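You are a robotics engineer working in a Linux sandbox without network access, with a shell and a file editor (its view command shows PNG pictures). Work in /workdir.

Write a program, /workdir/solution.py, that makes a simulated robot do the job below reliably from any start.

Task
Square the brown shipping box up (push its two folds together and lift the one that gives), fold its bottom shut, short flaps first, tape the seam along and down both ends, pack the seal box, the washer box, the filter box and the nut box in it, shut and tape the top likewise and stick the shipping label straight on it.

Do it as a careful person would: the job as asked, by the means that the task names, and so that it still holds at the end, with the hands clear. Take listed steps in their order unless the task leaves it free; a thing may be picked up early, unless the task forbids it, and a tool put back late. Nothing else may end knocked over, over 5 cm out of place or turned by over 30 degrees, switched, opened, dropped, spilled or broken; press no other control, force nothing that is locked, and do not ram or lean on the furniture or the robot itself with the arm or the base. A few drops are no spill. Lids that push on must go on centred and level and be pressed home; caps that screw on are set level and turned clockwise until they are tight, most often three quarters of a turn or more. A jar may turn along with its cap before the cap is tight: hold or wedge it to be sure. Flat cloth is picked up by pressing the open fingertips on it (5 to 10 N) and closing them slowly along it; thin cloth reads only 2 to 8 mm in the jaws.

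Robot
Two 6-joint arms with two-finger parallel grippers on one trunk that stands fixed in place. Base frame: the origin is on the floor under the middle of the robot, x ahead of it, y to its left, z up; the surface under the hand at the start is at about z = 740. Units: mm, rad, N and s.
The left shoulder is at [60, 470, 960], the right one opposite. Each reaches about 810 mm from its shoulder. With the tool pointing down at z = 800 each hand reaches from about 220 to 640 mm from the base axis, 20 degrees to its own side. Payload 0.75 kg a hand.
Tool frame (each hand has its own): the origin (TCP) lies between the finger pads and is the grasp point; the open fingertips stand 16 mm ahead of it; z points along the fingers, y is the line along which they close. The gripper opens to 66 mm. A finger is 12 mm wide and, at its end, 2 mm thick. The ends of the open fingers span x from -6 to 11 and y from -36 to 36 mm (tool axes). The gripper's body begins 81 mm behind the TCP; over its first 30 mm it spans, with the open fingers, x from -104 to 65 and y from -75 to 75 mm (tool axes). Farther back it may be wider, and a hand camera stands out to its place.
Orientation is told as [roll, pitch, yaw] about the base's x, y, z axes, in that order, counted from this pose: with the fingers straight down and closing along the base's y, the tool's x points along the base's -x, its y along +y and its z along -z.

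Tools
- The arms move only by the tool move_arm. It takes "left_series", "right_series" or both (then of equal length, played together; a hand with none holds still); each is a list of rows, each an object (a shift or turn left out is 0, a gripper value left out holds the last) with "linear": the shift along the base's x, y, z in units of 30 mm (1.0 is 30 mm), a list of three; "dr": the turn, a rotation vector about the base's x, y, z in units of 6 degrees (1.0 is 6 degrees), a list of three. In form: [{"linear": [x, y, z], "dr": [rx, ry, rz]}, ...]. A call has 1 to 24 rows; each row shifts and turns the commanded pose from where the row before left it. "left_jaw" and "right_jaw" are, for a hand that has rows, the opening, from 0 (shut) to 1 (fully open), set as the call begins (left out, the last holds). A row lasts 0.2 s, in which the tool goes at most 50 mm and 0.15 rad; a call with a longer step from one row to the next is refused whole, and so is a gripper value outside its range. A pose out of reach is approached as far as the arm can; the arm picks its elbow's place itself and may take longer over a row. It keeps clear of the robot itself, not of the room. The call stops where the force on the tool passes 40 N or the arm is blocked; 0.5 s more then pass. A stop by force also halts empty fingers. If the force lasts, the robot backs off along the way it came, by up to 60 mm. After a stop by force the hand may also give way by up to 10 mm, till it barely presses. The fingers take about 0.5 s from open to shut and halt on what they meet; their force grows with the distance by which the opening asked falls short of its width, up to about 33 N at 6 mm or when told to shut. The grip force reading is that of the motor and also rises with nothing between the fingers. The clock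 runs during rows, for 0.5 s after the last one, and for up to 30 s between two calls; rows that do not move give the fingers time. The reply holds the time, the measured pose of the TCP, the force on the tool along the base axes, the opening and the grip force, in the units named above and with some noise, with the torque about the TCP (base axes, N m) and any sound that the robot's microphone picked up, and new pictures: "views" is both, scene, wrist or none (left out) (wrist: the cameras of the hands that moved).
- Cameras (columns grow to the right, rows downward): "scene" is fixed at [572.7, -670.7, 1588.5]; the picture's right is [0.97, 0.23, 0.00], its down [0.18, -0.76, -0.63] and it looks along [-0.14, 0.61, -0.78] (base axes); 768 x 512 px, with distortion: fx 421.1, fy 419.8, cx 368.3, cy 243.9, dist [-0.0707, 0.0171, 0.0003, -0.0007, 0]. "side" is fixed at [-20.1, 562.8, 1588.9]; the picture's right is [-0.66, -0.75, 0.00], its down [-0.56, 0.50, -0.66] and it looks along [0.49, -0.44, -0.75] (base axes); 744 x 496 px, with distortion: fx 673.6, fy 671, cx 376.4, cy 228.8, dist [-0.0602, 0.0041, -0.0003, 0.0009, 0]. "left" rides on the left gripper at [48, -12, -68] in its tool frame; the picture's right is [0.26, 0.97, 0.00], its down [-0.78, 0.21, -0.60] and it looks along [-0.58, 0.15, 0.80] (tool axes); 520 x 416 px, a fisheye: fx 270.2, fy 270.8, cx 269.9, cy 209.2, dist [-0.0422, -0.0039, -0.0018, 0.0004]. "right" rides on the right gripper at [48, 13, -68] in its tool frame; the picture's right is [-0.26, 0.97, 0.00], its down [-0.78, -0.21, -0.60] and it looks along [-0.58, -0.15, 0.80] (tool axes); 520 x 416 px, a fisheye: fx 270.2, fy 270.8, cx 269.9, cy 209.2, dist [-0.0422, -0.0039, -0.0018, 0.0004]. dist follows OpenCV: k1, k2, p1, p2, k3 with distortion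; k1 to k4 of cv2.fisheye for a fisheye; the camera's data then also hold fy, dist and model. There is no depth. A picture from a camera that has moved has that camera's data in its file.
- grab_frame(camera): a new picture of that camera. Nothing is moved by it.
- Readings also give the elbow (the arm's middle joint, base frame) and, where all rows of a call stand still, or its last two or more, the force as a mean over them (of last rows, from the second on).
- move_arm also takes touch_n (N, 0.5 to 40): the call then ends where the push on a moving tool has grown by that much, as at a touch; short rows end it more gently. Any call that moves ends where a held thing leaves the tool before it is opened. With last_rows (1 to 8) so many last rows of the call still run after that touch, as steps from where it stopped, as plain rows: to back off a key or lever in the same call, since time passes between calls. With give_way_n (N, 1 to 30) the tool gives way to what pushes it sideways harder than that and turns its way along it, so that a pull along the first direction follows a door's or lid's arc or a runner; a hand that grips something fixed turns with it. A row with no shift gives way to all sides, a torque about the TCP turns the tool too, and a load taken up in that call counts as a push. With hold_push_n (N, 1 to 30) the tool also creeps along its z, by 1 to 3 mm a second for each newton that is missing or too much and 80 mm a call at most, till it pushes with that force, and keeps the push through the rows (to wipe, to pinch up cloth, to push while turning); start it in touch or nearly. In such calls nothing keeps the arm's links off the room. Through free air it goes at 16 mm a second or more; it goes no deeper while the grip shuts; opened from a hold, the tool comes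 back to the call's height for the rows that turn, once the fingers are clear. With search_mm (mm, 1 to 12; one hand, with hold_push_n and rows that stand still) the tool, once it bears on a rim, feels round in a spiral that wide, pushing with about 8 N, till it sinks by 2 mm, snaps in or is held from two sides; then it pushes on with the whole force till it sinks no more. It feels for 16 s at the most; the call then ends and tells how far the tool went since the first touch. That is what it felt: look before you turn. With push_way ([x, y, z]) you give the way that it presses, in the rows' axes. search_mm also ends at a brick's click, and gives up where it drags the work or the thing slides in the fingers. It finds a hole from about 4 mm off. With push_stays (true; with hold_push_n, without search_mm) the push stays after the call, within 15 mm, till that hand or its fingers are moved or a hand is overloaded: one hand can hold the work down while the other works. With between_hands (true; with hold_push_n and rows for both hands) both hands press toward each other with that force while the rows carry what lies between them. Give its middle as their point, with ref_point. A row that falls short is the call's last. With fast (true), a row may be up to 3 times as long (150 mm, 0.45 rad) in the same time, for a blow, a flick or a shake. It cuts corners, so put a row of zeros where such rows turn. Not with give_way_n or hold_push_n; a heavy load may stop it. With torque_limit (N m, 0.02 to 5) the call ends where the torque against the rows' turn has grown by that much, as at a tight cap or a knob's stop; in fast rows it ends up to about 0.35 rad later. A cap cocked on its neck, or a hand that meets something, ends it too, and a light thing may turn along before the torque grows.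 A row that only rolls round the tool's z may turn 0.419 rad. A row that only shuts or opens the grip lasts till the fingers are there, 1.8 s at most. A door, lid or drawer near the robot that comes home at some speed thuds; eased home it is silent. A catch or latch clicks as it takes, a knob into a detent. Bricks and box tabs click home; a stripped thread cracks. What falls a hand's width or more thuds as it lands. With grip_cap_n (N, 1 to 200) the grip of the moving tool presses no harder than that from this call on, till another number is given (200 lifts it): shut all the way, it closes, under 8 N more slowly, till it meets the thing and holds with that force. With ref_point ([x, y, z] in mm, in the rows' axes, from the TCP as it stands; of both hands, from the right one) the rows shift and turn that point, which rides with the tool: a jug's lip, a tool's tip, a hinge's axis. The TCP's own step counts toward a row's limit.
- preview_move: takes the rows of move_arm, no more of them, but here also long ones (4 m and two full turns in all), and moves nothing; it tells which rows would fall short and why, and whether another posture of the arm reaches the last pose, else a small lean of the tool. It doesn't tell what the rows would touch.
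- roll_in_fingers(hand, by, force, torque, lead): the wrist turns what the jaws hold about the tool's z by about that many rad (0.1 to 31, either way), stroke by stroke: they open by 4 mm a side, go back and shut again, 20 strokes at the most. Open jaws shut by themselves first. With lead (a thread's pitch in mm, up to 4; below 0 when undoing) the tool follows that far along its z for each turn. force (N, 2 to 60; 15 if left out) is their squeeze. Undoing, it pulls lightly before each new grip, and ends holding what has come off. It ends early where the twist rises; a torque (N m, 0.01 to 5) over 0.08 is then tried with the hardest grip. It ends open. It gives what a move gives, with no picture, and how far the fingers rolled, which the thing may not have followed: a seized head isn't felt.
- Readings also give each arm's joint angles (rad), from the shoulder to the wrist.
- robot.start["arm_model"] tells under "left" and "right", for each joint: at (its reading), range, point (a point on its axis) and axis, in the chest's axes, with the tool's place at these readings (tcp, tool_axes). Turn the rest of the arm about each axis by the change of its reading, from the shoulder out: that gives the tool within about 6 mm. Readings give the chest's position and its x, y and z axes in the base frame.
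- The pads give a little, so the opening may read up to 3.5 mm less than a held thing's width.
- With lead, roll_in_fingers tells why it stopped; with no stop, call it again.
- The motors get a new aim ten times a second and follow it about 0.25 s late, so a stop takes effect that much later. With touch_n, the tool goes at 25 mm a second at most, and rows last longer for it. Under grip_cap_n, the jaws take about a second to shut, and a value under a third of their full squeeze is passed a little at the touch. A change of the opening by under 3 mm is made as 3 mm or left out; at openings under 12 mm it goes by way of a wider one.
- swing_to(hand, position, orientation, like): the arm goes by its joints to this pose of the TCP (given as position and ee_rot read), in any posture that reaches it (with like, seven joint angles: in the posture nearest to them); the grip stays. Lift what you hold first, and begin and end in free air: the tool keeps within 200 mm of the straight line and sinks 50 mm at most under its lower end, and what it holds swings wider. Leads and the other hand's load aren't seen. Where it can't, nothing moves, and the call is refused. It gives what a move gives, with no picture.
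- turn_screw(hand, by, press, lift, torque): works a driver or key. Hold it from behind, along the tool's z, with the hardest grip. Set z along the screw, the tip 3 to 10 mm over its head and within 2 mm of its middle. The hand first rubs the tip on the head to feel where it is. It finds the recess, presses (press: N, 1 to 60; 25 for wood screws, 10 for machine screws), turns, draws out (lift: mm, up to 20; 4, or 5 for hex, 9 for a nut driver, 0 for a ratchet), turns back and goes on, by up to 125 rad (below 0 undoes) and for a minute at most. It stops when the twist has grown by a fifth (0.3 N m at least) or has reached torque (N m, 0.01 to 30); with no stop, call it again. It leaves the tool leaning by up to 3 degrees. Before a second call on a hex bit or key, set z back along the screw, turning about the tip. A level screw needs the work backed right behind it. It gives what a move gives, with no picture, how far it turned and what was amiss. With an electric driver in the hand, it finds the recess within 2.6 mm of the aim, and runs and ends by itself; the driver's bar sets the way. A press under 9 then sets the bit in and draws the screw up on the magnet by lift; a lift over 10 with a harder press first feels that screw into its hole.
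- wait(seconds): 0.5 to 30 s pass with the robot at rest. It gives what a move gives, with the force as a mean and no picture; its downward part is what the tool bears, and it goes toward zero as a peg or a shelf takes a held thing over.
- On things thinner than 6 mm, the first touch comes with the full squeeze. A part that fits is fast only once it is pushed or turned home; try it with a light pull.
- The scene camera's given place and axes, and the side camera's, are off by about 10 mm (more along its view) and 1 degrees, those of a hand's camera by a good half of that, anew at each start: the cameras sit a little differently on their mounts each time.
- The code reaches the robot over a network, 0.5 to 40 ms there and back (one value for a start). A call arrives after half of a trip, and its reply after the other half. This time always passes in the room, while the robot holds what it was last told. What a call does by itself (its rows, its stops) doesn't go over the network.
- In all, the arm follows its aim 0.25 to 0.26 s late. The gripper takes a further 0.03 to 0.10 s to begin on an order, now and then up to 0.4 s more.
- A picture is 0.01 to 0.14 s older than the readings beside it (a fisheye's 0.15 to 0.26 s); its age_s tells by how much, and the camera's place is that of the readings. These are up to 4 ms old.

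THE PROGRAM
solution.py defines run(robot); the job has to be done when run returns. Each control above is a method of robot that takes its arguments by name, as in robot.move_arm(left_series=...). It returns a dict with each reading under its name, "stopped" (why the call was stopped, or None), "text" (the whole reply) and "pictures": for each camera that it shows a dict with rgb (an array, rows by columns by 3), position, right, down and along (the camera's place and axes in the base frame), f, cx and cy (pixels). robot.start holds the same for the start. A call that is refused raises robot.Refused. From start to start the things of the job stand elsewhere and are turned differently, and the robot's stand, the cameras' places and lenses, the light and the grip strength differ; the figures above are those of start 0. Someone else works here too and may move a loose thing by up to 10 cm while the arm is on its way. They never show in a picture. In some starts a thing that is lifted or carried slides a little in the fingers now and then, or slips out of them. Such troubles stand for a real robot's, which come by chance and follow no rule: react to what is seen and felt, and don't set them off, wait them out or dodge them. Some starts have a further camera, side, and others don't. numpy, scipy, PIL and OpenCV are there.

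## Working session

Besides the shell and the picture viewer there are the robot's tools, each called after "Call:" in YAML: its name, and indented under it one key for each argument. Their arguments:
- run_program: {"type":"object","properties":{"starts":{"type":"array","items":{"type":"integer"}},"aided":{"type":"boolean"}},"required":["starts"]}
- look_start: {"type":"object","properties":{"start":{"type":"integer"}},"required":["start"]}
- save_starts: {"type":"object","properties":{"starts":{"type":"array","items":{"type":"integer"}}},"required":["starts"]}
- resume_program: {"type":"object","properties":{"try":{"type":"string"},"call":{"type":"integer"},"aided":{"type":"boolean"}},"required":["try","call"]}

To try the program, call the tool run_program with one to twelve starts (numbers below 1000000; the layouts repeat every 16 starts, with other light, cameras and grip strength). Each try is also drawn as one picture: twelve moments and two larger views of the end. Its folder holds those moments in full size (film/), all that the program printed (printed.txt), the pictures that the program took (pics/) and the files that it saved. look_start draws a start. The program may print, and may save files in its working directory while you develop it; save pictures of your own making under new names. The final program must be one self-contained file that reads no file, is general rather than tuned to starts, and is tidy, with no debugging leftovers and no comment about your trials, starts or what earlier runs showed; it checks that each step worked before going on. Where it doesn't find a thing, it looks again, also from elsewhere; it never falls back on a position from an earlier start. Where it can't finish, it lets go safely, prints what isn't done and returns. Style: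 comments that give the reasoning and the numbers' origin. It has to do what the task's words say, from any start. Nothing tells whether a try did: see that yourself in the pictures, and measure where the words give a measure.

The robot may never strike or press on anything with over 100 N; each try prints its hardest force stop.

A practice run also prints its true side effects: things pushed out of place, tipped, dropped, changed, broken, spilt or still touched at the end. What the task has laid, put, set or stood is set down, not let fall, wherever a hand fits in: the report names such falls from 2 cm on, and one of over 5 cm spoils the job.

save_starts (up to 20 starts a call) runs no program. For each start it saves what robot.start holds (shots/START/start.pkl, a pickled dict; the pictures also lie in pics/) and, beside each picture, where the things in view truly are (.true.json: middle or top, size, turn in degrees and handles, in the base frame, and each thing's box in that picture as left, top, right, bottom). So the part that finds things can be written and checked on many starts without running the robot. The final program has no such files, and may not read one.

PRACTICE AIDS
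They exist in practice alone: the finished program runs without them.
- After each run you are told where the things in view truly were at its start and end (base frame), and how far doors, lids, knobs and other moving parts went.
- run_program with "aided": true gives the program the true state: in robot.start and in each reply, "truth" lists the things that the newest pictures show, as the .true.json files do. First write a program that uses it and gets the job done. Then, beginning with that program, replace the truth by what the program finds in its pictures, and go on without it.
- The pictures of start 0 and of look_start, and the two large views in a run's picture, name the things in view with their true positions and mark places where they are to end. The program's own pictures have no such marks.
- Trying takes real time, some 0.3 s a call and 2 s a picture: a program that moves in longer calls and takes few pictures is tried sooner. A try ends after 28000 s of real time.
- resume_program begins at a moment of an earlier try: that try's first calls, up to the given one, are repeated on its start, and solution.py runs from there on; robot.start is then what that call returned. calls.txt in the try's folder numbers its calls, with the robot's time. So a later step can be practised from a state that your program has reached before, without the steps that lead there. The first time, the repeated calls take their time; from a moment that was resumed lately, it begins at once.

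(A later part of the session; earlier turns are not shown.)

```bash
cd /workdir; cat src/boxwork.py src/closing.py; cat dev.py
```

```text
from motion import *

# The box: half sizes over the walls, flap length, and the hinges' places from its middle (mm).
HALF_L, HALF_W, HALF_H, FLAP, BOARD = 113.5, 78.5, 52.75, 76.0, 3.5
TABLE = 740.0
SPOT, SPOT_YAW = vec(395, -28), -32.0


def hand_axes(azimuth, dip, roll=0.0):
    return tool_axes(heading(azimuth, dip), heading(azimuth + 90)) @ turn(Z, roll)


def touching(point, normal, R, width=0.0):
    """Tool pose whose fingertips, `width` apart, just touch the plane through `point` with this outward normal."""
    reach = 6 * abs(R[:, 0] @ normal) + (2 + width / 2) * abs(R[:, 1] @ normal)
    return tip_pose(point + normal * reach, R, (2, 0, 16))


def clamp_pose(box, side, spot, across, prefer, squeeze, flip=1):
    """Open fingertips on an end wall: at `spot` and lined up along `across` (box axes), leaning towards `prefer`."""
    out, y = box.R[:, 0] * side, box.R @ across
    lean = np.cross(y, out)
    angle = np.clip(np.arctan2(prefer @ lean, -prefer @ out), -0.8, 0.8)
    R = tool_axes(-out * np.cos(angle) + lean * np.sin(angle), y * flip)
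    return touching(box @ vec(side * (HALF_L - squeeze), *spot), out, R)


def flap_pose(top, out, hinge, along, angle, radius, R, sink=0.0):
    """Fingertips on the outer face of a flap folded inward by `angle`; `out` and `hinge` are in the top's axes."""
    a = np.radians(angle)
    normal = np.cos(a) * out + np.sin(a) * Z
    point = hinge + along + radius * (np.cos(a) * Z - np.sin(a) * out) + (BOARD / 2 - sink) * normal
    return touching(top @ point, top.R @ normal, R)
from boxwork import *

LONG_HINGE, SHORT_HINGE = vec(0, 76.75, -1.75), vec(111.75, 0, -5.75)
# The long flaps are worked a little off the middle, towards the left arm, which has less reach to spare.
ALONG = -20.0


def hinge_of(out):
    return out * (abs(out[0]) * SHORT_HINGE[0] + abs(out[1]) * LONG_HINGE[1]) + Z * (SHORT_HINGE[2] if out[0] else LONG_HINGE[2])


def flap_axes(out, angle):
    """Direction from hinge to edge, and outer normal, of a flap folded inward by `angle` (axes of the top)."""
    a = np.radians(angle)
    return np.cos(a) * Z - np.sin(a) * out, np.cos(a) * out + np.sin(a) * Z


def short_pose(hand, angle, width=48.0, radius=52.0):
    """The pad of the outer finger lies on the short flap; the inner finger hangs free beyond its edge."""
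    out = -SIDE[hand] * X
    dip = np.interp(angle, [0, 45, 90, 134, 150], [68, 62, 62, 70, 76])
    R = hand_axes(0, dip, -90) if hand == 'left' else turn(X, 15) @ hand_axes(180, dip, 90)
    up, normal = flap_axes(out, angle)
    pad = vec(2, np.sign(R[:, 1] @ out) * (width / 2 + 0.5), 16)
    return tip_pose(hinge_of(out) + radius * up + 2.5 * normal, R, pad)


def long_pose(hand, angle):
    """Shut fingertips on the outer face of the long flap on that hand's side."""
    out = SIDE[hand] * Y
    R = hand_axes(5, 61) if hand == 'left' else hand_axes(95, 56)
    up, normal = flap_axes(out, angle)
    radius = np.interp(angle, [30, 90], [62, 48])
    return touching(hinge_of(out) + ALONG * X + radius * up + BOARD / 2 * normal, normal, R)


def pinch_pose(angle):
    """Left hand astride the far flap."""
    upright = Pose([ALONG - 3, 76.75, 50], hand_axes(0, np.interp(angle, [-25, -10], [55, 68])))
    return upright.turned(turn(X, angle), LONG_HINGE)


def back_stop(gap):
    return touching(vec(ALONG, -HALF_W - gap, -16), -Y, hand_axes(90, 57))


def crease_force(angle, rest, full):
    """A crease is elastic over the first 45 degrees and then yields at about the same moment."""
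    return full * np.clip((angle - rest) / 35, 0, 1)


def fold_short_flaps(rig, top, rests, depth):
    at = lambda angle: {h: top[h] @ short_pose(h, angle[h]) for h in HANDS}
    start = at({h: rests[h] - 16 for h in HANDS})
    rig.travel(**{h: p.shifted(62 * Z) for h, p in start.items()}, jaws={h: 48 for h in HANDS})
    rig.reach(**{h: p.shifted(45 * Z) for h, p in start.items()})
    rig.reach(**start, step=12)
    angles = {h: np.r_[np.linspace(rests[h] - 4, depth, 14), depth, depth] for h in HANDS}
    paths = {h: [top[h] @ short_pose(h, a) for a in angles[h]] for h in HANDS}
    forces = {h: [-top[h].R @ flap_axes(-SIDE[h] * X, a)[1] * crease_force(a, rests[h], 6) for a in angles[h]]
              for h in HANDS}
    rig.push(paths, forces, limit=14)
    rig.robot.wait(seconds=2)
    rig.move(**{h: [top[h] @ short_pose(h, 100), (top[h] @ short_pose(h, 90)).shifted(85 * Z)] for h in HANDS}, step=15)


def pinch_far_flap(rig, top, angle):
    pose = top @ pinch_pose(angle)
    clear = pose.shifted(55 * top.R @ flap_axes(Y, angle)[0])
    rig.travel(left=clear.shifted(max(0, top.p[2] + 115 - clear.p[2]) * Z), jaws={'left': 44})
    rig.reach(left=clear)
    rig.reach(left=pose, step=15)
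    rig.move(jaws={'left': 0}, rest=3)


def leave_far_flap(rig, top, angle):
    rig.move(jaws={'left': 40}, rest=2)
    rig.anchor('left')
    clear = rig.aim['left'].shifted(55 * top.R @ flap_axes(Y, angle)[0])
    rig.move(left=[clear, clear.shifted(max(0, top.p[2] + 115 - clear.p[2]) * Z)], step=20)


def fold_near_flap(rig, top, rest):
    """The left hand holds the far flap. It gives by a centimetre, and the box with it, so the right hand follows."""
    T, across = top['right'], top['right'].R[:, 1]
    hold = rig.pose('left')
    start = T @ long_pose('right', rest - 14)
    beside = start.shifted(-across * np.interp(rest, [-30, 0], [30, 5]))
    rig.travel(right=beside.shifted((T.p[2] + 115 - beside.p[2]) * Z), jaws={'right': 0})
    rig.reach(right=[beside, start], step=20)
    angle, shift = rest - 8, 0.0
    for _ in range(16):
        to = min(90, angle + 15)
        force = -T.R @ flap_axes(-Y, to)[1] * crease_force(to, rest, 9)
        rig.move(right=rig.loaded('right', (T @ long_pose('right', to)).shifted(shift * across), (force, TIP)),
                 left=rig.loaded('left', hold, (-across * (force @ across), np.zeros(3))), step=8)
        shift = (rig.pose('left').p - hold.p) @ across
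        _, y, z = T.inv() @ (rig.pose('right') @ TIP) - hinge_of(-Y) - shift * Y
        angle = np.degrees(np.arctan2(y, z) + np.arcsin(min(1, 6 / np.hypot(y, z))))
        rig.note('near to %.0f a %.0f shift %.0f' % (to, angle, shift))
        if to == 90:
            break
    rig.robot.wait(seconds=2)
    rig.move(right=[(T @ long_pose('right', a)).shifted(shift * across) for a in (70, 45, 20)]
             + [(T @ back_stop(30)).shifted(70 * Z)], left=hold, step=15)


def fold_far_flap(rig, top, rest):
    """The right hand, which is stiff that way, backs the near wall."""
    T, across = top['left'], top['left'].R[:, 1]
    start = T @ long_pose('left', rest - 16)
    beside = start.shifted(across * np.interp(rest, [-30, 0], [25, 5]))
    rig.travel(left=beside.shifted((T.p[2] + 115 - beside.p[2]) * Z), right=(top['right'] @ back_stop(25)).shifted(30 * Z),
               jaws={'left': 0, 'right': 60})
    rig.reach(left=[beside, start], right=top['right'] @ back_stop(15), step=20)
    rig.move(right=top['right'] @ back_stop(-3), step=6)
    angles = np.r_[np.arange(rest - 4, 85, 11), 90, 90, 90]
    rig.push({'left': [T @ long_pose('left', a) for a in angles]},
             {'left': [-T.R @ flap_axes(Y, a)[1] * crease_force(a, rest, 8) for a in angles]}, limit=15, every=1)
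    rig.note('far down')
    rig.robot.wait(seconds=2)
    rig.move(left=[T @ long_pose('left', a) for a in (75, 55, 35)] + [(T @ long_pose('left', 25)).shifted(40 * Z)], step=15)
    rig.move(right=(top['right'] @ back_stop(50)).shifted(70 * Z))
import sys, pickle, os, builtins
sys.path.insert(0,'/workdir/src')
from motion import *
np.set_printoptions(precision=1,suppress=True,linewidth=200)
_log=open('log.txt','a') if os.path.exists('.link') else sys.stdout
def P(*a): builtins.print(*a,file=_log,flush=True)
def f1(v): return '['+' '.join('%.1f'%x for x in v)+']'
def f0(v): return '['+' '.join('%.0f'%x for x in v)+']'
def st(rig,tag='',hands=HANDS):
    for h in hands:
        m=rig.pose(h);c=rig.aim[h]
        P(tag,h[0],'t%.0f'%rig.reply['t'],f0(m.p),'e',f1(m.p-c.p),'%.1f'%np.degrees(np.linalg.norm(rotvec(m.R@c.R.T))),'F',f0(rig.force(h)),'w%.1f'%rig.width(h),'q5 %.2f'%rig.joints(h)[4])
    extra(rig)
def extra(rig):
    skip=('t:','left_','right_','chest','right joints','left joints')
    for l in rig.reply['text'].split('\n'):
        if not l.startswith(skip): P('   >>',l[:200])
def things(r): return {t['name'].replace('brown shipping box ',''):t for t in r.get('truth',[])}
def boxst(r,tag=''):
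    T=things(r)
    nm=lambda k:(k[0]+'W' if k.endswith('wall') else k[0]+k.split()[1][0])
    s=' '.join('%s=%.0f'%(nm(k),T[k]['now']) for k in sorted(T,key=lambda k:nm(k)[1] if 'now' in T[k] else '') if 'now' in T[k])
    b=T.get('brown shipping box',{})
    P('   BOX',tag,b.get('centre'),b.get('yaw'),b.get('tilt'),s)
def save_state(rig,name='end',**more):
    pickle.dump(dict(aim={h:(rig.aim[h].p,rig.aim[h].R) for h in HANDS},lead=rig.lead,t=rig.reply['t'],more=more),open(name+'.pkl','wb'))
def load_state(rig,run,name='end'):
    s=pickle.load(open(f'/workdir/runs/{run}/{name}.pkl','rb'))
    rig.aim={h:Pose(*s['aim'][h]) for h in HANDS}; rig.lead=s['lead']
    return s['more']
def spat(az,dip,sgn,w=66):
    z=heading(az,dip); up=heading(az,dip-90)
    return tool_axes(z,sgn*up), vec(2,-sgn*(w/2+1),16)
def boxpts(x0,x1,y0,y1,z0,z1): return [(x,y,z) for x in (x0,(x0+x1)/2,x1) for y in (y0,(y0+y1)/2,y1) for z in (z0,z1)]
BODY=np.array(boxpts(-20,20,-75,75,-107,-81)+boxpts(-32,22,-28,28,-140,-107)+boxpts(-30,30,-30,30,-230,-140)+boxpts(-30,30,-30,30,-200,-170)+boxpts(-110,-55,-25,25,-145,-98)+boxpts(42,66,-25,25,-92,-66),float)
def feas(hand,pose,bent=1):
    q,sp=joints_for(hand,pose,bent)
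    W=pose@BODY
    plat=np.min(np.maximum(W[:,0]-170,W[:,2]-833))
    return 'q '+' '.join('%.2f'%v for v in q)+' lim %.2f spare %.0f plat %.0f low %.0f'%(min((q-JOINT_LOW).min(),(JOINT_HIGH-q).min()),sp,plat,W[:,2].min()-740)
def rep(rig,tag,loc={}):
    P(tag,' '.join('%s %s F%s'%(h[0].upper(),f1(rig.pose(h)@loc[h]),f0(rig.force(h))) for h in loc)); extra(rig); bx(rig)
def bx(rig):
    T=things(rig.reply); b=T.get('brown shipping box',{})
    P('     ',b.get('centre'),b.get('yaw'),b.get('tilt'),' '.join('%s=%.0f'%(k[0]+k.split()[1][0],T[k]['now']) for k in sorted(T,key=lambda k:(k.split()+[''])[1]+k) if 'now' in T[k] and (abs(T[k]['now'])>.5)))
CAM={h:Pose([48,-12.5*SIDE[h],-68],Rotation.from_matrix(np.column_stack([[0.26*SIDE[h],0.966,0],[-0.776,0.207*SIDE[h],-0.596],[-0.576,0.154*SIDE[h],0.803]])).as_matrix()) for h in HANDS}
def view_pose(hand,eye,target,R):
    """tool of orientation R placed so that its camera is at eye"""
    return Pose(np.asarray(eye,float)-R@CAM[hand].p,R)
from boxwork import *
def true_box(rig,look=True):
    if look:
        rig.robot.grab_frame(camera='side'); rig.robot.grab_frame(camera='scene'); rig.reply=rig.robot.wait(seconds=0.5)
    T=things(rig.reply); T['front wall']=T.get('brown shipping box')
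    m={'front wall':(0,-76.75,0),'back wall':(0,76.75,0),'left wall':(111.75,0,0),'right wall':(-111.75,0,0)}
    for w,(x,y,h) in {'front':(0,-76.75,51),'back':(0,76.75,51),'left':(111.75,0,47),'right':(-111.75,0,47)}.items():
        for e,s in (('top',1),('bottom',-1)):
            t=T.get(f'{w} {e} flap')
            if t:
                a=np.radians(t['now']); o=unit([x,y,0]); m[f'{w} {e} flap']=vec(x,y,s*h)+38*(np.cos(a)*s*Z-np.sin(a)*o)
    ks=[k for k in m if T.get(k)]
    A=np.array([m[k] for k in ks],float); Bp=np.array([T[k]['centre'] for k in ks],float)
    R=Rotation.align_vectors(Bp-Bp.mean(0),A-A.mean(0))[0].as_matrix()
    B=Pose(Bp.mean(0)-R@A.mean(0),R)
    P('   truebox',f1(B.p),'L',np.round(R[:,0],2).tolist(),'H',np.round(R[:,2],2).tolist(),'n',len(ks),'res %.1f'%np.abs(B@A-Bp).max())
    return B
def true_top(B):
    d=B.R[:,0]*np.sign(-B.R[1,0]); return Pose(B.p+HALF_H*Z,turn(Z,np.degrees(np.arctan2(d[1],d[0]))))
def check(hand,path,bent=1):
    Q=[joints_for(hand,p,bent) for p in path]; q=np.array([a for a,b in Q]); W=np.vstack([p@BODY for p in path])
    return '%s spare %.0f q3 %.2f..%.2f q4 %.2f..%.2f q5 %.2f..%.2f plat %.0f low %.0f'%(hand,min(b for a,b in Q),q[:,3].min(),q[:,3].max(),q[:,4].min(),q[:,4].max(),q[:,5].min(),q[:,5].max(),np.maximum(W[:,0]-170,W[:,2]-833).min(),W[:,2].min())
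def true_box(rig,look=True):
    """box pose from the truth, shear taken out"""
    if look:
        rig.robot.grab_frame(camera='side'); rig.robot.grab_frame(camera='scene'); rig.reply=rig.robot.wait(seconds=0.5)
    T=things(rig.reply); T['front wall']=T.get('brown shipping box')
    th=np.radians(T['left wall']['now'] if T.get('left wall') else 180-T['back wall']['now'] if T.get('back wall') else 90)
    w=vec(-np.cos(th),np.sin(th),0); nl=vec(np.sin(th),np.cos(th),0)
    ctr={'front':-76.75*w,'back':76.75*w,'left':111.75*X,'right':-111.75*X}; out={'front':-Y,'back':Y,'left':nl,'right':-nl}
    m={k+' wall':c for k,c in ctr.items()}
    for k,h in {'front':51,'back':51,'left':47,'right':47}.items():
        for e,s in (('top',1),('bottom',-1)):
            t=T.get(f'{k} {e} flap')
            if t:
                a=np.radians(t['now']); m[f'{k} {e} flap']=ctr[k]+s*h*Z+38*(np.cos(a)*s*Z-np.sin(a)*out[k])
    ks=[k for k in m if T.get(k)]
    A=np.array([m[k] for k in ks],float); Bp=np.array([T[k]['centre'] for k in ks],float)
    R=Rotation.align_vectors(Bp-Bp.mean(0),A-A.mean(0))[0].as_matrix()
    B=Pose(Bp.mean(0)-R@A.mean(0),R); B.shear=np.degrees(th)
    P('   box',f0(B.p),'az %.1f'%np.degrees(np.arctan2(R[1,0],R[0,0])),'H',np.round(R[:,2],2).tolist(),'sh %.0f'%B.shear,' '.join('%s=%.0f'%(k[0]+k.split()[1][0],T[k]['now']) for k in sorted(T,key=lambda k:(k.split()+[''])[1]+k) if k.endswith('flap') and abs(T[k]['now'])>.5))
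    return B
def _surf(x0,x1,y0,y1,z0,z1,d=8):
    g=np.stack(np.meshgrid(*[np.linspace(a,b,int((b-a)/d)+2) for a,b in ((x0,x1),(y0,y1),(z0,z1))],indexing='ij'),-1).reshape(-1,3)
    return g[(g[:,0]==x0)|(g[:,0]==x1)|(g[:,1]==y0)|(g[:,1]==y1)|(g[:,2]==z0)|(g[:,2]==z1)]
HULL=np.vstack([_surf(-20,20,-75,75,-107,-81),_surf(-32,22,-28,28,-140,-107),_surf(-30,30,-30,30,-230,-140),_surf(-110,-55,-25,25,-145,-98),_surf(42,66,-25,25,-92,-66)])
def fingers(w):
    return np.array([(2+sx*(6+0.17*(16-z)),sy*(w/2+k*(2+0.27*(16-z))),z) for z in np.arange(16,-82,-8) for sx in (-1,0,1) for sy in (-1,1) for k in (0,1)])
def hull(pose,w=66): return pose@np.vstack([HULL,fingers(w)])
def gap(A,B):
    from scipy.spatial import cKDTree
    return cKDTree(A).query(B)[0].min()
class DRig(Rig):
    """logs command and readings for a stiffness fit"""
    def play(self,paths,jaws=None,**o):
        r=Rig.play(self,paths,jaws,**o)
        if r: P('   STOP',r)
        with open('moves.pkl','ab') as f:
            for h in paths: pickle.dump((h,self.aim[h].p,self.aim[h].R,self.lead[h],self.pose(h).p,self.pose(h).R,self.joints(h),self.force(h),self.reply[h+'_moment'],r),f)
        return r
def lagger(rig,T):
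    def lag(tag): P(tag,' '.join('%s @%s e%s F%s'%(h[0],f0(T.inv()@(rig.pose(h)@vec(2,0,16))),f0(T.R.T@(rig.pose(h).p-rig.aim[h].p)),f0(T.R.T@rig.force(h))) for h in HANDS)); extra(rig); true_box(rig,False)
    return lag
def look_pose(hand,target,dist,az,dip,roll=0):
    """tool pose whose camera looks at target from that direction, picture upright-ish (tool closing axis level)"""
    R=hand_axes(az,dip,roll); c=R@CAM[hand].R[:,2]
    return view_pose(hand,np.asarray(target,float)-dist*c,target,R)
def true_state(rig,look=True):
    B=true_box(rig,look); T=true_top(B); I=things(rig.reply); up='top' if T.p[2]<880 else 'bottom'; A={}
    for k,t in I.items():
        if k.endswith(up+' flap'):
            c=T.inv()@vec(*t['centre'])
            A[('near' if c[1]<0 else 'far') if k.split()[0] in('front','back') else ('left' if c[0]<0 else 'right')]=t['now']
    return T,A
def _note(self,tag):
    P(tag,' '.join('%s e%s F%s'%(h[0],f0(self.pose(h).p-self.aim[h].p),f0(self.force(h))) for h in HANDS))
    try: true_box(self,False)
    except Exception as e: pass
Rig.note=_note
def slabs(A,items=()):
    """(name, pose, half sizes) in the top frame"""
    from closing import hinge_of,flap_axes
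    S=[]
    for k,o in {'left':-X,'right':X,'near':-Y,'far':Y}.items():
        t=np.cross(Z,o); half=113.5 if o[1] else 78.5
        S.append((k+'W',Pose(hinge_of(o)*[1,1,0]+vec(0,0,-52.75 if o[1] else -54.75),np.column_stack([t,Z,np.cross(t,Z)])),vec(half,52.75 if o[1] else 50.75,1.75)))
        if k in A:
            up,n=flap_axes(o,A[k]); S.append((k,Pose(hinge_of(o)+38*up,np.column_stack([t,up,np.cross(t,up)])),vec(111.5 if o[1] else 72.35,38,1.75)))
    return S+list(items)
def clear(pts,S):
    out={}
    for n,p,h in S:
        q=np.abs(p.inv()@pts)-h; out[n]=(np.linalg.norm(np.maximum(q,0),axis=1)+np.minimum(q.max(1),0)).min()
    return out
def cl(pts,S,skip=(),lim=25): return ' '.join('%s:%.0f'%(k,v) for k,v in clear(pts,S).items() if v<lim and k not in skip)
HULL=np.vstack([_surf(-20,20,-75,75,-107,-81,4),_surf(-32,22,-28,28,-140,-107),_surf(-30,30,-30,30,-230,-140),_surf(-110,-55,-25,25,-145,-98,4),_surf(42,66,-25,25,-92,-66,4)])
def fingers(w):
    return np.array([(2+sx*(6+0.17*(16-z)),sy*(w/2+k*(2+0.27*(16-z))),z) for z in np.arange(16,-82,-3) for sx in (-1,0,1) for sy in (-1,1) for k in (0,1)])
```

```bash
cd /workdir; cat exp2.py exp3.py exp4.py; echo ------; cat runs/053_start4/solution.py; echo -----; cat runs/052_start4/solution.py; echo ----; cat runs/051_start4/solution.py; echo; echo ---; cat runs/055_start4/solution.py
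```

```text
from exp1 import *
def pinch_local(lean=35,along=20,depth=35,flip=1):
    a=np.radians(lean)
    return Pose([along,76.75,-127+depth],tool_axes(vec(-np.sin(a),0,np.cos(a)),-flip*Y))
def standup_boxes(B,clear=12,n=10):
    yaw0=np.degrees(np.arctan2(B.R[1,0],B.R[0,0]))
    boxes=[B]
    for s in np.linspace(0,1,n):
        R=turn(Z,s*(SPOT_YAW+180-yaw0))@B.R@turn(X,90*s)
        z=TABLE+clear+127*abs(R[2,2])+78.5*abs(R[2,1])
        p=B.p[:2]+(SPOT-B.p[:2])*min(1,1.5*s); boxes.append(Pose([p[0],p[1],z],R))
    boxes.append(boxes[-1].shifted(-clear*Z))
    return boxes
if __name__=='__main__':
  for y in (-20,50,130):
    B=Pose([470,y,818.5],np.column_stack([Y,Z,X]))
    for lean in (25,35,45):
      for flip in (1,-1):
        G=pinch_local(lean,flip=flip)
        print(y,lean,flip,check('left',[B@G@Pose([0,0,-70])]+[b@G for b in standup_boxes(B)]))
def pad_short(T,h,a,r,w=44):
    al=np.degrees(np.arctan2(T.R[1,0],T.R[0,0])); o=-SIDE[h]*X
    dip=np.interp(a,[0,45,90,134,150],[68,62,62,70,76])
    R=hand_axes(al if h=='left' else al+180,dip,-90*SIDE[h])
    if h=='right': R=turn(T.R[:,0],15)@R
    s=np.sign(R[:,1]@(T.R@o)); b=np.radians(a); n=np.cos(b)*o+np.sin(b)*Z
    return tip_pose(T@(111.75*o-5.75*Z+r*(np.cos(b)*Z-np.sin(b)*o)+2.5*n),R,(2,s*(w/2+0.5),16))
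if __name__=='__main__':
  for z in (919.75,845.5):
    T=Pose([*SPOT,z],turn(Z,SPOT_YAW))
    for h in HANDS: print(check(h,[pad_short(T,h,a,np.interp(a,[60,100,134],[58,42,34])) for a in range(-15,135,10)]), f1(pad_short(T,h,0,58).R[:,2]*100))
def long_pose(T,h,a,x=0,r=None):
    al=np.degrees(np.arctan2(T.R[1,0],T.R[0,0])); o=SIDE[h]*Y
    R=hand_axes(al+10,60) if h=="left" else hand_axes(al+112,54)
    return flap_pose(T,o,76.75*o-1.75*Z,x*X,a,r or np.interp(a,[30,90],[54,44]),R)
def straddle(T,a,x=-82,dip=63,sink=0):
    al=np.degrees(np.arctan2(T.R[1,0],T.R[0,0])); b=np.radians(a); R=hand_axes(al,dip)
    return tip_pose(T@(vec(x,76.75-43*np.sin(b),-1.75+43*np.cos(b))+(3.5-sink)*vec(0,np.cos(b),np.sin(b))),R,(2,33.75,16))
if __name__=='__main__':
  for z in (919.75,845.5):
    T=Pose([*SPOT,z],turn(Z,SPOT_YAW))
    for x in (0,20):
      for h in HANDS: print(check(h,[long_pose(T,h,a,x) for a in range(-15,95,15)]))
      print('gap',[round(gap(hull(long_pose(T,'left',a,x),0),hull(long_pose(T,'right',a,x),0))) for a in (45,70,90)],[round(gap(hull(straddle(T,a)),hull(long_pose(T,'right',90,x),0))) for a in (30,60,90)])
    print(check('left',[straddle(T,a) for a in (20,60,90)]))
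def az_of(T): return np.degrees(np.arctan2(T.R[1,0],T.R[0,0]))
def far_pose(T,a,x=-40,sink=0): return flap_pose(T,Y,76.75*Y-1.75*Z,x*X,a,np.interp(a,[30,90],[60,42]),hand_axes(az_of(T)+5,63),sink)
def near_pose(T,a,sink=0): return flap_pose(T,-Y,-76.75*Y-1.75*Z,np.interp(a,[35,85],[-35,30])*X,a,np.interp(a,[30,90],[62,44]),hand_axes(az_of(T)+np.interp(a,[35,85],[100,112]),56),sink)
def back_stop(T,d=0,x=-40):
    R=hand_axes(az_of(T)+90,60); return touching(T@vec(x,-78.5+d,-16),-T.R[:,1],R,0)
def far_pose(T,a,x=-10,sink=0): return flap_pose(T,Y,76.75*Y-1.75*Z,x*X,a,np.interp(a,[30,90],[60,46]),hand_axes(az_of(T)+5,61),sink)
def near_pose(T,a,sink=0): return flap_pose(T,-Y,-76.75*Y-1.75*Z,15*X,a,np.interp(a,[30,90],[60,46]),hand_axes(az_of(T)+103,56),sink)
def back_stop(T,d=0,x=-10):
    R=hand_axes(az_of(T)+90,57); return touching(T@vec(x,-78.5+d,-16),-T.R[:,1],R,0)
def far_stop(T,d=0): return touching(T@vec(15,78.5+4-d,-15),T.R[:,1],hand_axes(az_of(T),58),0)
XF=-20
def far_pose(T,a,sink=0): return flap_pose(T,Y,76.75*Y-1.75*Z,XF*X,a,np.interp(a,[30,90],[62,48]),hand_axes(az_of(T)+5,61),sink)
def near_pose(T,a,sink=0): return flap_pose(T,-Y,-76.75*Y-1.75*Z,XF*X,a,np.interp(a,[30,90],[62,48]),hand_axes(az_of(T)+95,56),sink)
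def back_stop(T,d=0): return touching(T@vec(XF,-78.5+d,-16),-T.R[:,1],hand_axes(az_of(T)+90,57),0)
def far_pinch(T): return Pose(T@vec(XF-3,76.75,50),hand_axes(az_of(T),68))
def both_down(T,z,x=-82): return tip_pose(T@vec(x,0,z+2.7),hand_axes(az_of(T),63),(2,0,16))
from exp2 import *
# gun frame: origin at the roller's centre, x=u (away from the handle), y=v, z=w
def grip_local(delta=90,flip=1,back=197,deep=-10):
    d=np.radians(delta); z=vec(np.cos(d),0,-np.sin(d))
    return Pose([-back,33,deep],tool_axes(z,-flip*Y))
def gun_at(T,x,z,tau,y=0):
    t=np.radians(tau); u=vec(np.sin(t),0,-np.cos(t)); w=-Y
    return T@Pose([x,y,z],np.column_stack([u,np.cross(w,u),w]))
def stroke(T,tend=55):
    return [gun_at(T,*p) for p in [(150,-55,0),(125,-55,0),(125,0,0),(113,12,0),(50,12,0),(0,12,0),(-50,12,10),(-113,12,tend-10),(-125,0,tend),(-125,-40,tend),(-125,-75,tend),(-125,-75,30)]]
if __name__=='__main__':
  for flip in (1,-1):
    for delta in (80,90,100,110):
      G=grip_local(delta,flip); print('flip',flip,'delta',delta,f1(G.R[:,0]))
      print('  pick',check('right',[Pose([x+141,y-50,775],turn(Z,a))@G for x in (399,503) for y in (-233,-425) for a in (-5,5)]))
      for bent in (-1,1):
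        print('  ',bent,check('right',[g@G for z in (919.75,845.5) for g in stroke(Pose([*SPOT,z],turn(Z,SPOT_YAW)))],bent))
def true_gun(rig):
    g=things(rig.reply)['red tape gun']; return Pose(g['centre'],turn(Z,g['yaw']))@Pose([141.5,-50.5,0])
def gun_err(rig,G):
    g=things(rig.reply).get('red tape gun')
    if not g: return 'gun unseen'
    I=(rig.pose('right')@G.inv()).inv()
    return 'gun ctr off %s handle off %s tilt %s'%(f1(I@g['centre']-vec(-141.5,50.5,0)),f1(I@g['handles'][0]-vec(-234.5,33.5,0)),g['tilt'])
GUN=np.array([(u,v,w) for u,v in [(12,0),(0,-12),(-10,24),(-51,60),(-103,113),(-156,60),(-103,8),(-295,23),(-295,43),(-66,98),(-141,98)] for w in (-29,29)],float)
def true_grip(rig):
    """tool pose in the gun's frame, from the truth"""
    g=things(rig.reply).get('red tape gun'); H=rig.pose('right')
    if not g: return None
    c,h=vec(*g['centre']),vec(*g['handles'][0])
    R=Rotation.align_vectors([unit(c-h),-H.R[:,1]],[unit(vec(93,17,0)),Y],weights=[100,1])[0].as_matrix()
    K=Pose(c-R@vec(-141.5,50.5,0),R); G=K.inv()@H
    P('   grip p',f1(G.p),'delta %.1f'%np.degrees(np.arctan2(-G.R[2,2],G.R[0,2])),'twist %.1f'%np.degrees(np.arcsin(G.R[1,2])),'w %.1f'%rig.width('right'))
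    return G
def jpath(hand,poses,n=10,bent=1):
    q=[joints_for(hand,p,bent)[0] for p in poses]
    return [forward(hand,a+(b-a)*s)[0] for a,b in zip(q,q[1:]) for s in np.linspace(0,1,n)]
def gun_pose(rig):
    g=things(rig.reply).get('red tape gun'); H=rig.pose('right')
    if not g: return None
    c,h=vec(*g['centre']),vec(*g['handles'][0])
    R=Rotation.align_vectors([unit(c-h),-H.R[:,1]],[unit(vec(93,17,0)),Y],weights=[100,1])[0].as_matrix()
    return Pose(c-R@vec(-141.5,50.5,0),R)
def gunlog(rig,T,G,tag=''):
    K=gun_pose(rig); H=rig.pose('right'); Ti=T.inv(); b=things(rig.reply)
    s='%s cmd %s read %s'%(tag,f0((Ti@rig.aim['right']@G.inv()).p),f0((Ti@H@G.inv()).p))
    if K:
        k=Ti@K; g=K.inv()@H
        s+=' true %s tau %.0f lean %.0f dl %.0f tw %.0f'%(f0(k.p),np.degrees(np.arctan2(k.R[0,0],-k.R[2,0])),np.degrees(np.arcsin(k.R[1,0])),np.degrees(np.arctan2(-g.R[2,2],g.R[0,2])),np.degrees(np.arcsin(g.R[1,2])))
    s+=' F%s w%.1f'%(f0(T.R.T@rig.force('right')),rig.width('right'))
    s+=' '+' '.join('%s=%.0f'%(k[0]+k.split()[1][0],b[k]['now']) for k in b if k.split()[0] in('front','back') and k.endswith('flap') and b[k]['now']>10)
    if 'inside top' in b: s+=' box '+f0(Ti@vec(*b['inside top']['centre']))
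    P(s); extra(rig)
def side_hold(T,z,x=20,y=58,az=-35,dip=60):
    return tip_pose(T@vec(x,y,z),hand_axes(az_of(T)+az,dip),(2,0,16))
def gunhull(K):
    from dev import _surf
    return K@np.vstack([_surf(-156,12,-12,113,-29,29),_surf(-295,-156,23,43,-18,18)])
def side_hold(T,z,x=-40,y=62,az=-50,dip=55,roll=-60):
    return tip_pose(T@vec(x,y,z),hand_axes(az_of(T)+az,dip,roll),(2,0,16))
def gunhull(K):
    from dev import _surf
    a=np.radians(np.arange(0,360,10))
    disc=lambda u,v,r,w:np.array([(u+k*r*np.cos(t),v+k*r*np.sin(t),s) for t in a for k in (1,.7,.4) for s in np.linspace(-w,w,7)])
    return K@np.vstack([disc(-103.5,60.5,52.5,24),disc(0,0,12,27),_surf(-175,-60,0,75,-29,-26),_surf(-60,0,-5,40,-29,-26),_surf(-295,-175,23,43,-18,18)])
def armhull(hand,pose):
    q=joints_for(hand,pose)[0]; _,_,pts=forward(hand,q); s,e,w=pts[0],pts[2],pts[3]
    return np.vstack([s+(e-s)*np.linspace(0,1,20)[:,None],e+(w-e)*np.linspace(0,1,20)[:,None]])
from exp3 import *
def chuck(B,s,d=20,lam=15,way=1,sq=0):
    """left: open tips on the +Y wall of the frame B (x seam, z up, at the box's middle), box rolled by 180*s about the axis"""
    R=tool_axes(-Y,X)            # real camera (tool +x) up or down?
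    if R[2,0]<0: R=tool_axes(-Y,-X)
    R=turn(Y,way*180*s)@R
    line=R[:,1]; lean=lam*np.cos(np.pi*s)
    R=turn(turn(Y,way*180*s)@X,lean)@R
    return B@touching(vec(0,HALF_W-sq,-d),Y,R,0)
def tail(B,d=20,sq=0,az=15,dip=12,roll=0):
    R=hand_axes(90+az,dip,roll)
    return B@touching(vec(0,-HALF_W+sq,-d),-Y,R,0)
if __name__=='__main__':
    B=Pose([*SPOT,866.2],turn(Z,SPOT_YAW))
    lift=lambda s:np.interp(s,[0,.01,.2,.8,.99,1],[0,30,75,75,0,-33.5])
    for way in (1,-1):
        path=[chuck(B.shifted(lift(s)*Z),s,way=way) for s in np.linspace(0,1,11)]
        print(way,check('left',path),f1(path[0].R[:,2]*100),f1(path[-1].R[:,2]*100),f0(path[5]@vec(-110,0,-120)))
        print([round(joints_for('left',p)[0][5],2) for p in path])
    for az in (0,10,18):
      for roll in (0,180):
        path=[tail(B.shifted(lift(s)*Z),az=az,roll=roll) for s in np.linspace(0,1,11)]
        print(az,roll,check('right',path),f1(path[0].R[:,0]*100))
def pivot(B,h,s,sq=0,d=38):
    """closed fingertips on a long wall, rolled by 180*s degrees"""
    if h=='left': R=hand_axes(-90,12,ROLL0[h]+180*s)
    else: R=hand_axes(90+12,12,ROLL0[h]-180*s)
    return B@tip_pose(vec(0,SIDE[h]*(HALF_W+1-sq),-d),R,(2,0,16))
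ROLL0={'left':180-20,'right':35+180}
if __name__=='__main__':
    B=Pose([*SPOT,866.2],turn(Z,SPOT_YAW))
    lift=lambda s:np.interp(s,[0,.01,.2,.7,.99,1],[0,30,90,90,40,2.5])
    for l0,r0 in ((180,35),(160,35),(200,215),(180,180),(180,145),(0,35),(0,-35)):
      ROLL0.update(left=l0,right=r0)
      for h in HANDS:
        path=[pivot(B.shifted(lift(s)*Z),h,s) for s in np.linspace(0,1,11)]
        print(ROLL0[h],check(h,path),[round(float(joints_for(h,p)[0][5]),1) for p in path[::2]],f0(path[5]@vec(-110,0,-120)))
def pivot(B,h,s,sq=0,d=30):
    """closed fingertips on a long wall, rolled by 180*s degrees"""
    R=hand_axes(-90,17,180+180*s) if h=='left' else hand_axes(90+12,12,250-180*s)
    return B@tip_pose(vec(0,SIDE[h]*(HALF_W+1-sq),-d),R,(2,0,16))
def splay(T,h,a,r=58,x=0):
    """closed fingertips on the inner face of a long flap bent outward by a"""
    o=SIDE[h]*Y; b=np.radians(a)
    R=hand_axes(az_of(T)+5,61) if h=='left' else hand_axes(az_of(T)+95,68)
    n=-np.cos(b)*o+np.sin(b)*Z
    pt=76.75*o-1.75*Z+x*X+r*(np.cos(b)*Z+np.sin(b)*o)+1.75*n
    return touching(T@pt,T.R@n,R), T.R@n
if __name__=='__main__':
    T=Pose([*SPOT,845.5],turn(Z,SPOT_YAW))
    for x in (0,-15):
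      for h in HANDS: print(check(h,[splay(T,h,a,x=x)[0] for a in range(-15,85,10)]))
      print([round(gap(hull(splay(T,'left',a,x=x)[0],0),hull(splay(T,'right',a,x=x)[0],0))) for a in (-25,-15,0,20,80)])
    print(truth_items:=[(t['name'],t['size'],t['yaw']) for t in __import__('tools').truth(4).values() if 'size' in t and 'shipping' not in t['name']])
def splay(T,h,a,r=58,x=0):
    o=SIDE[h]*Y; b=np.radians(a)
    R=hand_axes(az_of(T)-3,58) if h=='left' else hand_axes(az_of(T)+92,62)
    n=-np.cos(b)*o+np.sin(b)*Z
    pt=76.75*o-1.75*Z+x*X+r*(np.cos(b)*Z+np.sin(b)*o)+1.75*n
    return touching(T@pt,T.R@n,R), T.R@n
def slot_pose(T,sx,sy,h,lean=13):
    """(grip in the item's frame, item's pose in the slot); item's frame at its middle, x along its length"""
    G=tip_pose(vec(-14 if sx>0 else 17,0,h/2-14),hand_axes(0,69 if sx>0 else 86),(2,0,16))
    S=T@Pose([44*sx,35*sy,-105.5+7+h/2+6],turn(X,lean*sy))
    return G,S
if __name__=='__main__':
    print([round(gap(hull(splay(T,'left',a)[0],0),hull(splay(T,'right',a)[0],0))) for a in (-25,-15,0,20,80)])
    for sx in (1,-1):
        for sy in (1,-1):
            G,S=slot_pose(T,sx,sy,38); print(sx,sy,check('left',[S@G,(S@G).shifted(170*Z)]))
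def far_pinch(T,a=0):
    """a: the far flap's angle inward"""
    p=T.inv()@Pose(T@vec(XF-3,76.75,50),hand_axes(az_of(T),68 if a>-10 else 55))
    return T@p.turned(turn(X,a),vec(0,76.75,-1.75))
def flap_now(rig,T,y):
    I=things(rig.reply); up='top' if T.p[2]<880 else 'bottom'
    c=[t for k,t in I.items() if k.endswith(up+' flap') and k.split()[0] in('front','back') and (T.inv()@vec(*t['centre']))[1]*y>0]
    return c[0]['now']
if __name__=='__main__':
    for a in (-45,-30,0): print(check('left',[far_pinch(T,a),far_pinch(T,a)@Pose([0,0,-60])]))
------
import sys
sys.path.insert(0,'/workdir')
from exp4 import *
def run(robot):
    rig=DRig(robot); S=load_state(rig,'052_start4','splayed')
    B=true_box(rig); T=true_top(B); lag=lagger(rig,T)
    rig.move(right=rig.aim['right'].shifted(vec(-20,-170,40)))
    I=things(rig.reply)
    def high(p): return Pose([*p.p[:2],965],p.R)
    for name,(sx,sy) in zip(('seal box','washer box','filter box','nut box'),((1,-1),(-1,1),(1,1),(-1,-1))):
        t=I[name]; h=t['size'][2]; G,S=slot_pose(T,sx,sy,h,10)
        opts=[Pose(t['centre'],turn(Z,t['yaw']+k)) for k in (0,180)]
        K=max(opts,key=lambda k:min(joints_for('left',k@G)[1],60)-20*abs(joints_for('left',k@G)[0][5]))
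        rig.travel(left=[high(K@G),(K@G).shifted(60*Z)],jaws={'left':66})
        rig.reach(left=(K@G).shifted(25*Z),within=1.5); rig.reach(left=K@G,step=8)
        rig.move(jaws={'left':0},rest=4,grip_cap_n=14)
        rig.travel(left=[(K@G).shifted(60*Z),high(K@G),high(S@G)]); st(rig,'up',['left'])
        rig.reach(left=(S@G).shifted(60*Z),step=20); rig.reach(left=S@G,step=8)
        rig.move(jaws={'left':rig.width('left')+9},rest=3)
        rig.move(left=high(S@G),step=25)
        true_box(rig); t=things(rig.reply).get(name); P(t and (f0(T.inv()@vec(*t['centre'])),t['tilt'],t['yaw']))
    rig.move(jaws={'left':44,'right':44},grip_cap_n=200)
    save_state(rig,'packed')
    B=true_box(rig); T=true_top(B); lag=lagger(rig,T)
    at=lambda a:{h:pad_short(T,h,a,47) for h in HANDS}
    for h in HANDS: P(check(h,[at(a)[h] for a in range(-18,150,12)]))
    def arc(a,b,step=8):
        A=np.linspace(a,b,int(abs(a-b)/12)+2)[1:]; rig.move(**{h:[at(x)[h] for x in A] for h in HANDS},step=step); lag(b)
    rig.travel(**{h:p.shifted(70*Z) for h,p in at(-18).items()})
    rig.reach(**at(-18)); lag('start')
    arc(-18,45); arc(45,90); arc(90,135); arc(135,150)
    robot.grab_frame(camera='side')
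    rig.reply=robot.wait(seconds=5); lag('held')
    arc(150,60,15)
    rig.move(**{h:rig.aim[h].shifted(60*Z) for h in HANDS}); st(rig,'out')
    B=true_box(rig)
    save_state(rig,'short')
-----
import sys
sys.path.insert(0,'/workdir')
from exp4 import *
def run(robot):
    rig=DRig(robot); S=load_state(rig,'051_start4','turned')
    B=true_box(rig); T=true_top(B); lag=lagger(rig,T)
    at=lambda a:{h:splay(T,h,a)[0] for h in HANDS}
    rig.move(**{h:rig.aim[h].shifted(110*Z) for h in HANDS})
    rig.travel(**{h:p.shifted(70*Z+SIDE[h]*20*T.R[:,1]) for h,p in at(-12).items()})
    rig.reach(**{h:p.shifted(40*Z) for h,p in at(-12).items()})
    rig.reach(**at(-12),step=10); lag('in')
    def go(a,b):
        rig.move(**{h:[rig.loaded(h,splay(T,h,x)[0],(-splay(T,h,x)[1]*np.interp(x,[-5,15],[0,8]),TIP)) for x in np.linspace(a,b,4)[1:]] for h in HANDS},step=8); lag(b)
    for a,b in ((-12,10),(10,30),(30,55),(55,80)): go(a,b)
    robot.grab_frame(camera='side')
    rig.move(**{h:[at(a)[h] for a in (70,50,30)] for h in HANDS},step=12); lag('back')
    rig.move(**{h:p.shifted(60*Z) for h,p in at(10).items()})
    B=true_box(rig); T=true_top(B)
    save_state(rig,'splayed')
    rig.move(right=rig.aim['right'].shifted(vec(-20,-170,40)))
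    I=things(rig.reply)
    for name,(sx,sy) in zip(('seal box','washer box','filter box','nut box'),((1,-1),(1,1),(-1,1),(-1,-1))):
        t=I[name]; h=t['size'][2]; G,S=slot_pose(T,sx,sy,h)
        opts=[Pose(t['centre'],turn(Z,t['yaw']+k)) for k in (0,180)]
        K=max(opts,key=lambda k:min(joints_for('left',k@G)[1],60)-20*abs(joints_for('left',k@G)[0][5]))
        P(name,check('left',[K@G]))
        rig.travel(left=(K@G).shifted(120*Z),jaws={'left':66})
        rig.reach(left=(K@G).shifted(25*Z),within=1.5); rig.reach(left=K@G,step=8); st(rig,'at',['left'])
        rig.move(jaws={'left':0},rest=4,grip_cap_n=14); st(rig,'grip',['left'])
        rig.move(left=(K@G).shifted(190*Z),step=25); st(rig,'up',['left'])
        rig.travel(left=(S@G).shifted(185*Z))
        rig.reach(left=(S@G).shifted(60*Z),step=20); rig.reach(left=S@G,step=8); st(rig,'in',['left'])
        robot.grab_frame(camera='side'); rig.reply=robot.wait(seconds=.5); t=things(rig.reply).get(name); P(t and (f0(T.inv()@vec(*t['centre'])),t['tilt']))
        rig.move(jaws={'left':rig.width('left')+9},rest=3)
        rig.move(left=(S@G).shifted(130*Z),step=20)
        true_box(rig); t=things(rig.reply).get(name); P(t and (f0(T.inv()@vec(*t['centre'])),t['tilt'],t['yaw']))
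    rig.travel(left=rig.aim['left'].shifted(vec(0,200,50))); true_box(rig)
    save_state(rig,'packed')
----
import sys
sys.path.insert(0,'/workdir')
from exp4 import *
def run(robot):
    rig=DRig(robot); S=load_state(rig,'050_start4','returned')
    B=true_box(rig); T=true_top(B); B=Pose(B.p,T.R); lag=lagger(rig,B)
    W=B.R[:,1]
    rig.travel(left=pivot(B,'left',0,-50).shifted(120*Z),right=pivot(B,'right',0,-60).shifted(170*Z),jaws={'left':0,'right':0})
    rig.move(**{h:pivot(B,h,0,-40) for h in HANDS})
    rig.reach(**{h:pivot(B,h,0,-6) for h in HANDS}); lag('near')
    trim={h:np.zeros(3) for h in HANDS}
    def go(frames,F=9,step=12):
        rig.move(**{h:[rig.loaded(h,pivot(b,h,s),(-SIDE[h]*F*W,TIP)).shifted(trim[h]) for b,s in frames] for h in HANDS},step=step)
        b,s=frames[-1]
        e={h:pivot(b,h,s)@TIP-rig.pose(h)@TIP for h in HANDS}; common=(e['left']+e['right'])@W/2
        for h in HANDS: trim[h]+=0.6*(e[h]-W*(e[h]@W)+common*W)
        lag('s %.2f'%s); P('      ',{h:f0(B.R.T@e[h]) for h in HANDS})
    go([(B,0)],9,6)
    robot.grab_frame(camera='side')
    off=lambda s:vec(-25*np.sin(np.pi*s),0,np.interp(s,[0,.2,.7,1],[35,70,70,15]))
    for a,b in ((0,0),(0,.25),(.25,.5),(.5,.75),(.75,1)):
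        go([(B.shifted(off(s)),s) for s in np.linspace(a,b,5)[1:]]); robot.grab_frame(camera='side')
    E=B.shifted((60-73.5-3)*Z)
    go([(E,1)],9,6)
    rig.move(**{h:pivot(E,h,1,-20) for h in HANDS},step=6); lag('off')
    rig.move(**{h:pivot(E,h,1,-50).shifted(60*Z) for h in HANDS}); true_box(rig)
    save_state(rig,'turned')

---
import sys
sys.path.insert(0,'/workdir')
from dev import *
from closing import *
def run(robot):
    rig=DRig(robot); S=load_state(rig,'053_start4','packed')
    both=lambda T:{h:T for h in HANDS}
    T,A=true_state(rig); T2=Pose([*SPOT,T.p[2]],turn(Z,SPOT_YAW))
    pinch_far_flap(rig,T,A['far']); rig.note('pinched')
    rig.reach(left=T2@pinch_pose(A['far']),step=10); leave_far_flap(rig,T2,A['far'])
    T,A=true_state(rig); save_state(rig,'placed')
    fold_short_flaps(rig,both(T),A,138)
    T,A=true_state(rig); save_state(rig,'short')
    if min(A['left'],A['right'])<60: return
    pinch_far_flap(rig,T,A['far']); rig.note('pinched')
    fold_near_flap(rig,both(T),A['near']); leave_far_flap(rig,T,A['far'])
    T,A=true_state(rig); save_state(rig,'near')
    if A['near']<30: return
    fold_far_flap(rig,both(T),A['far'])
    T,A=true_state(rig); save_state(rig,'broken')
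```

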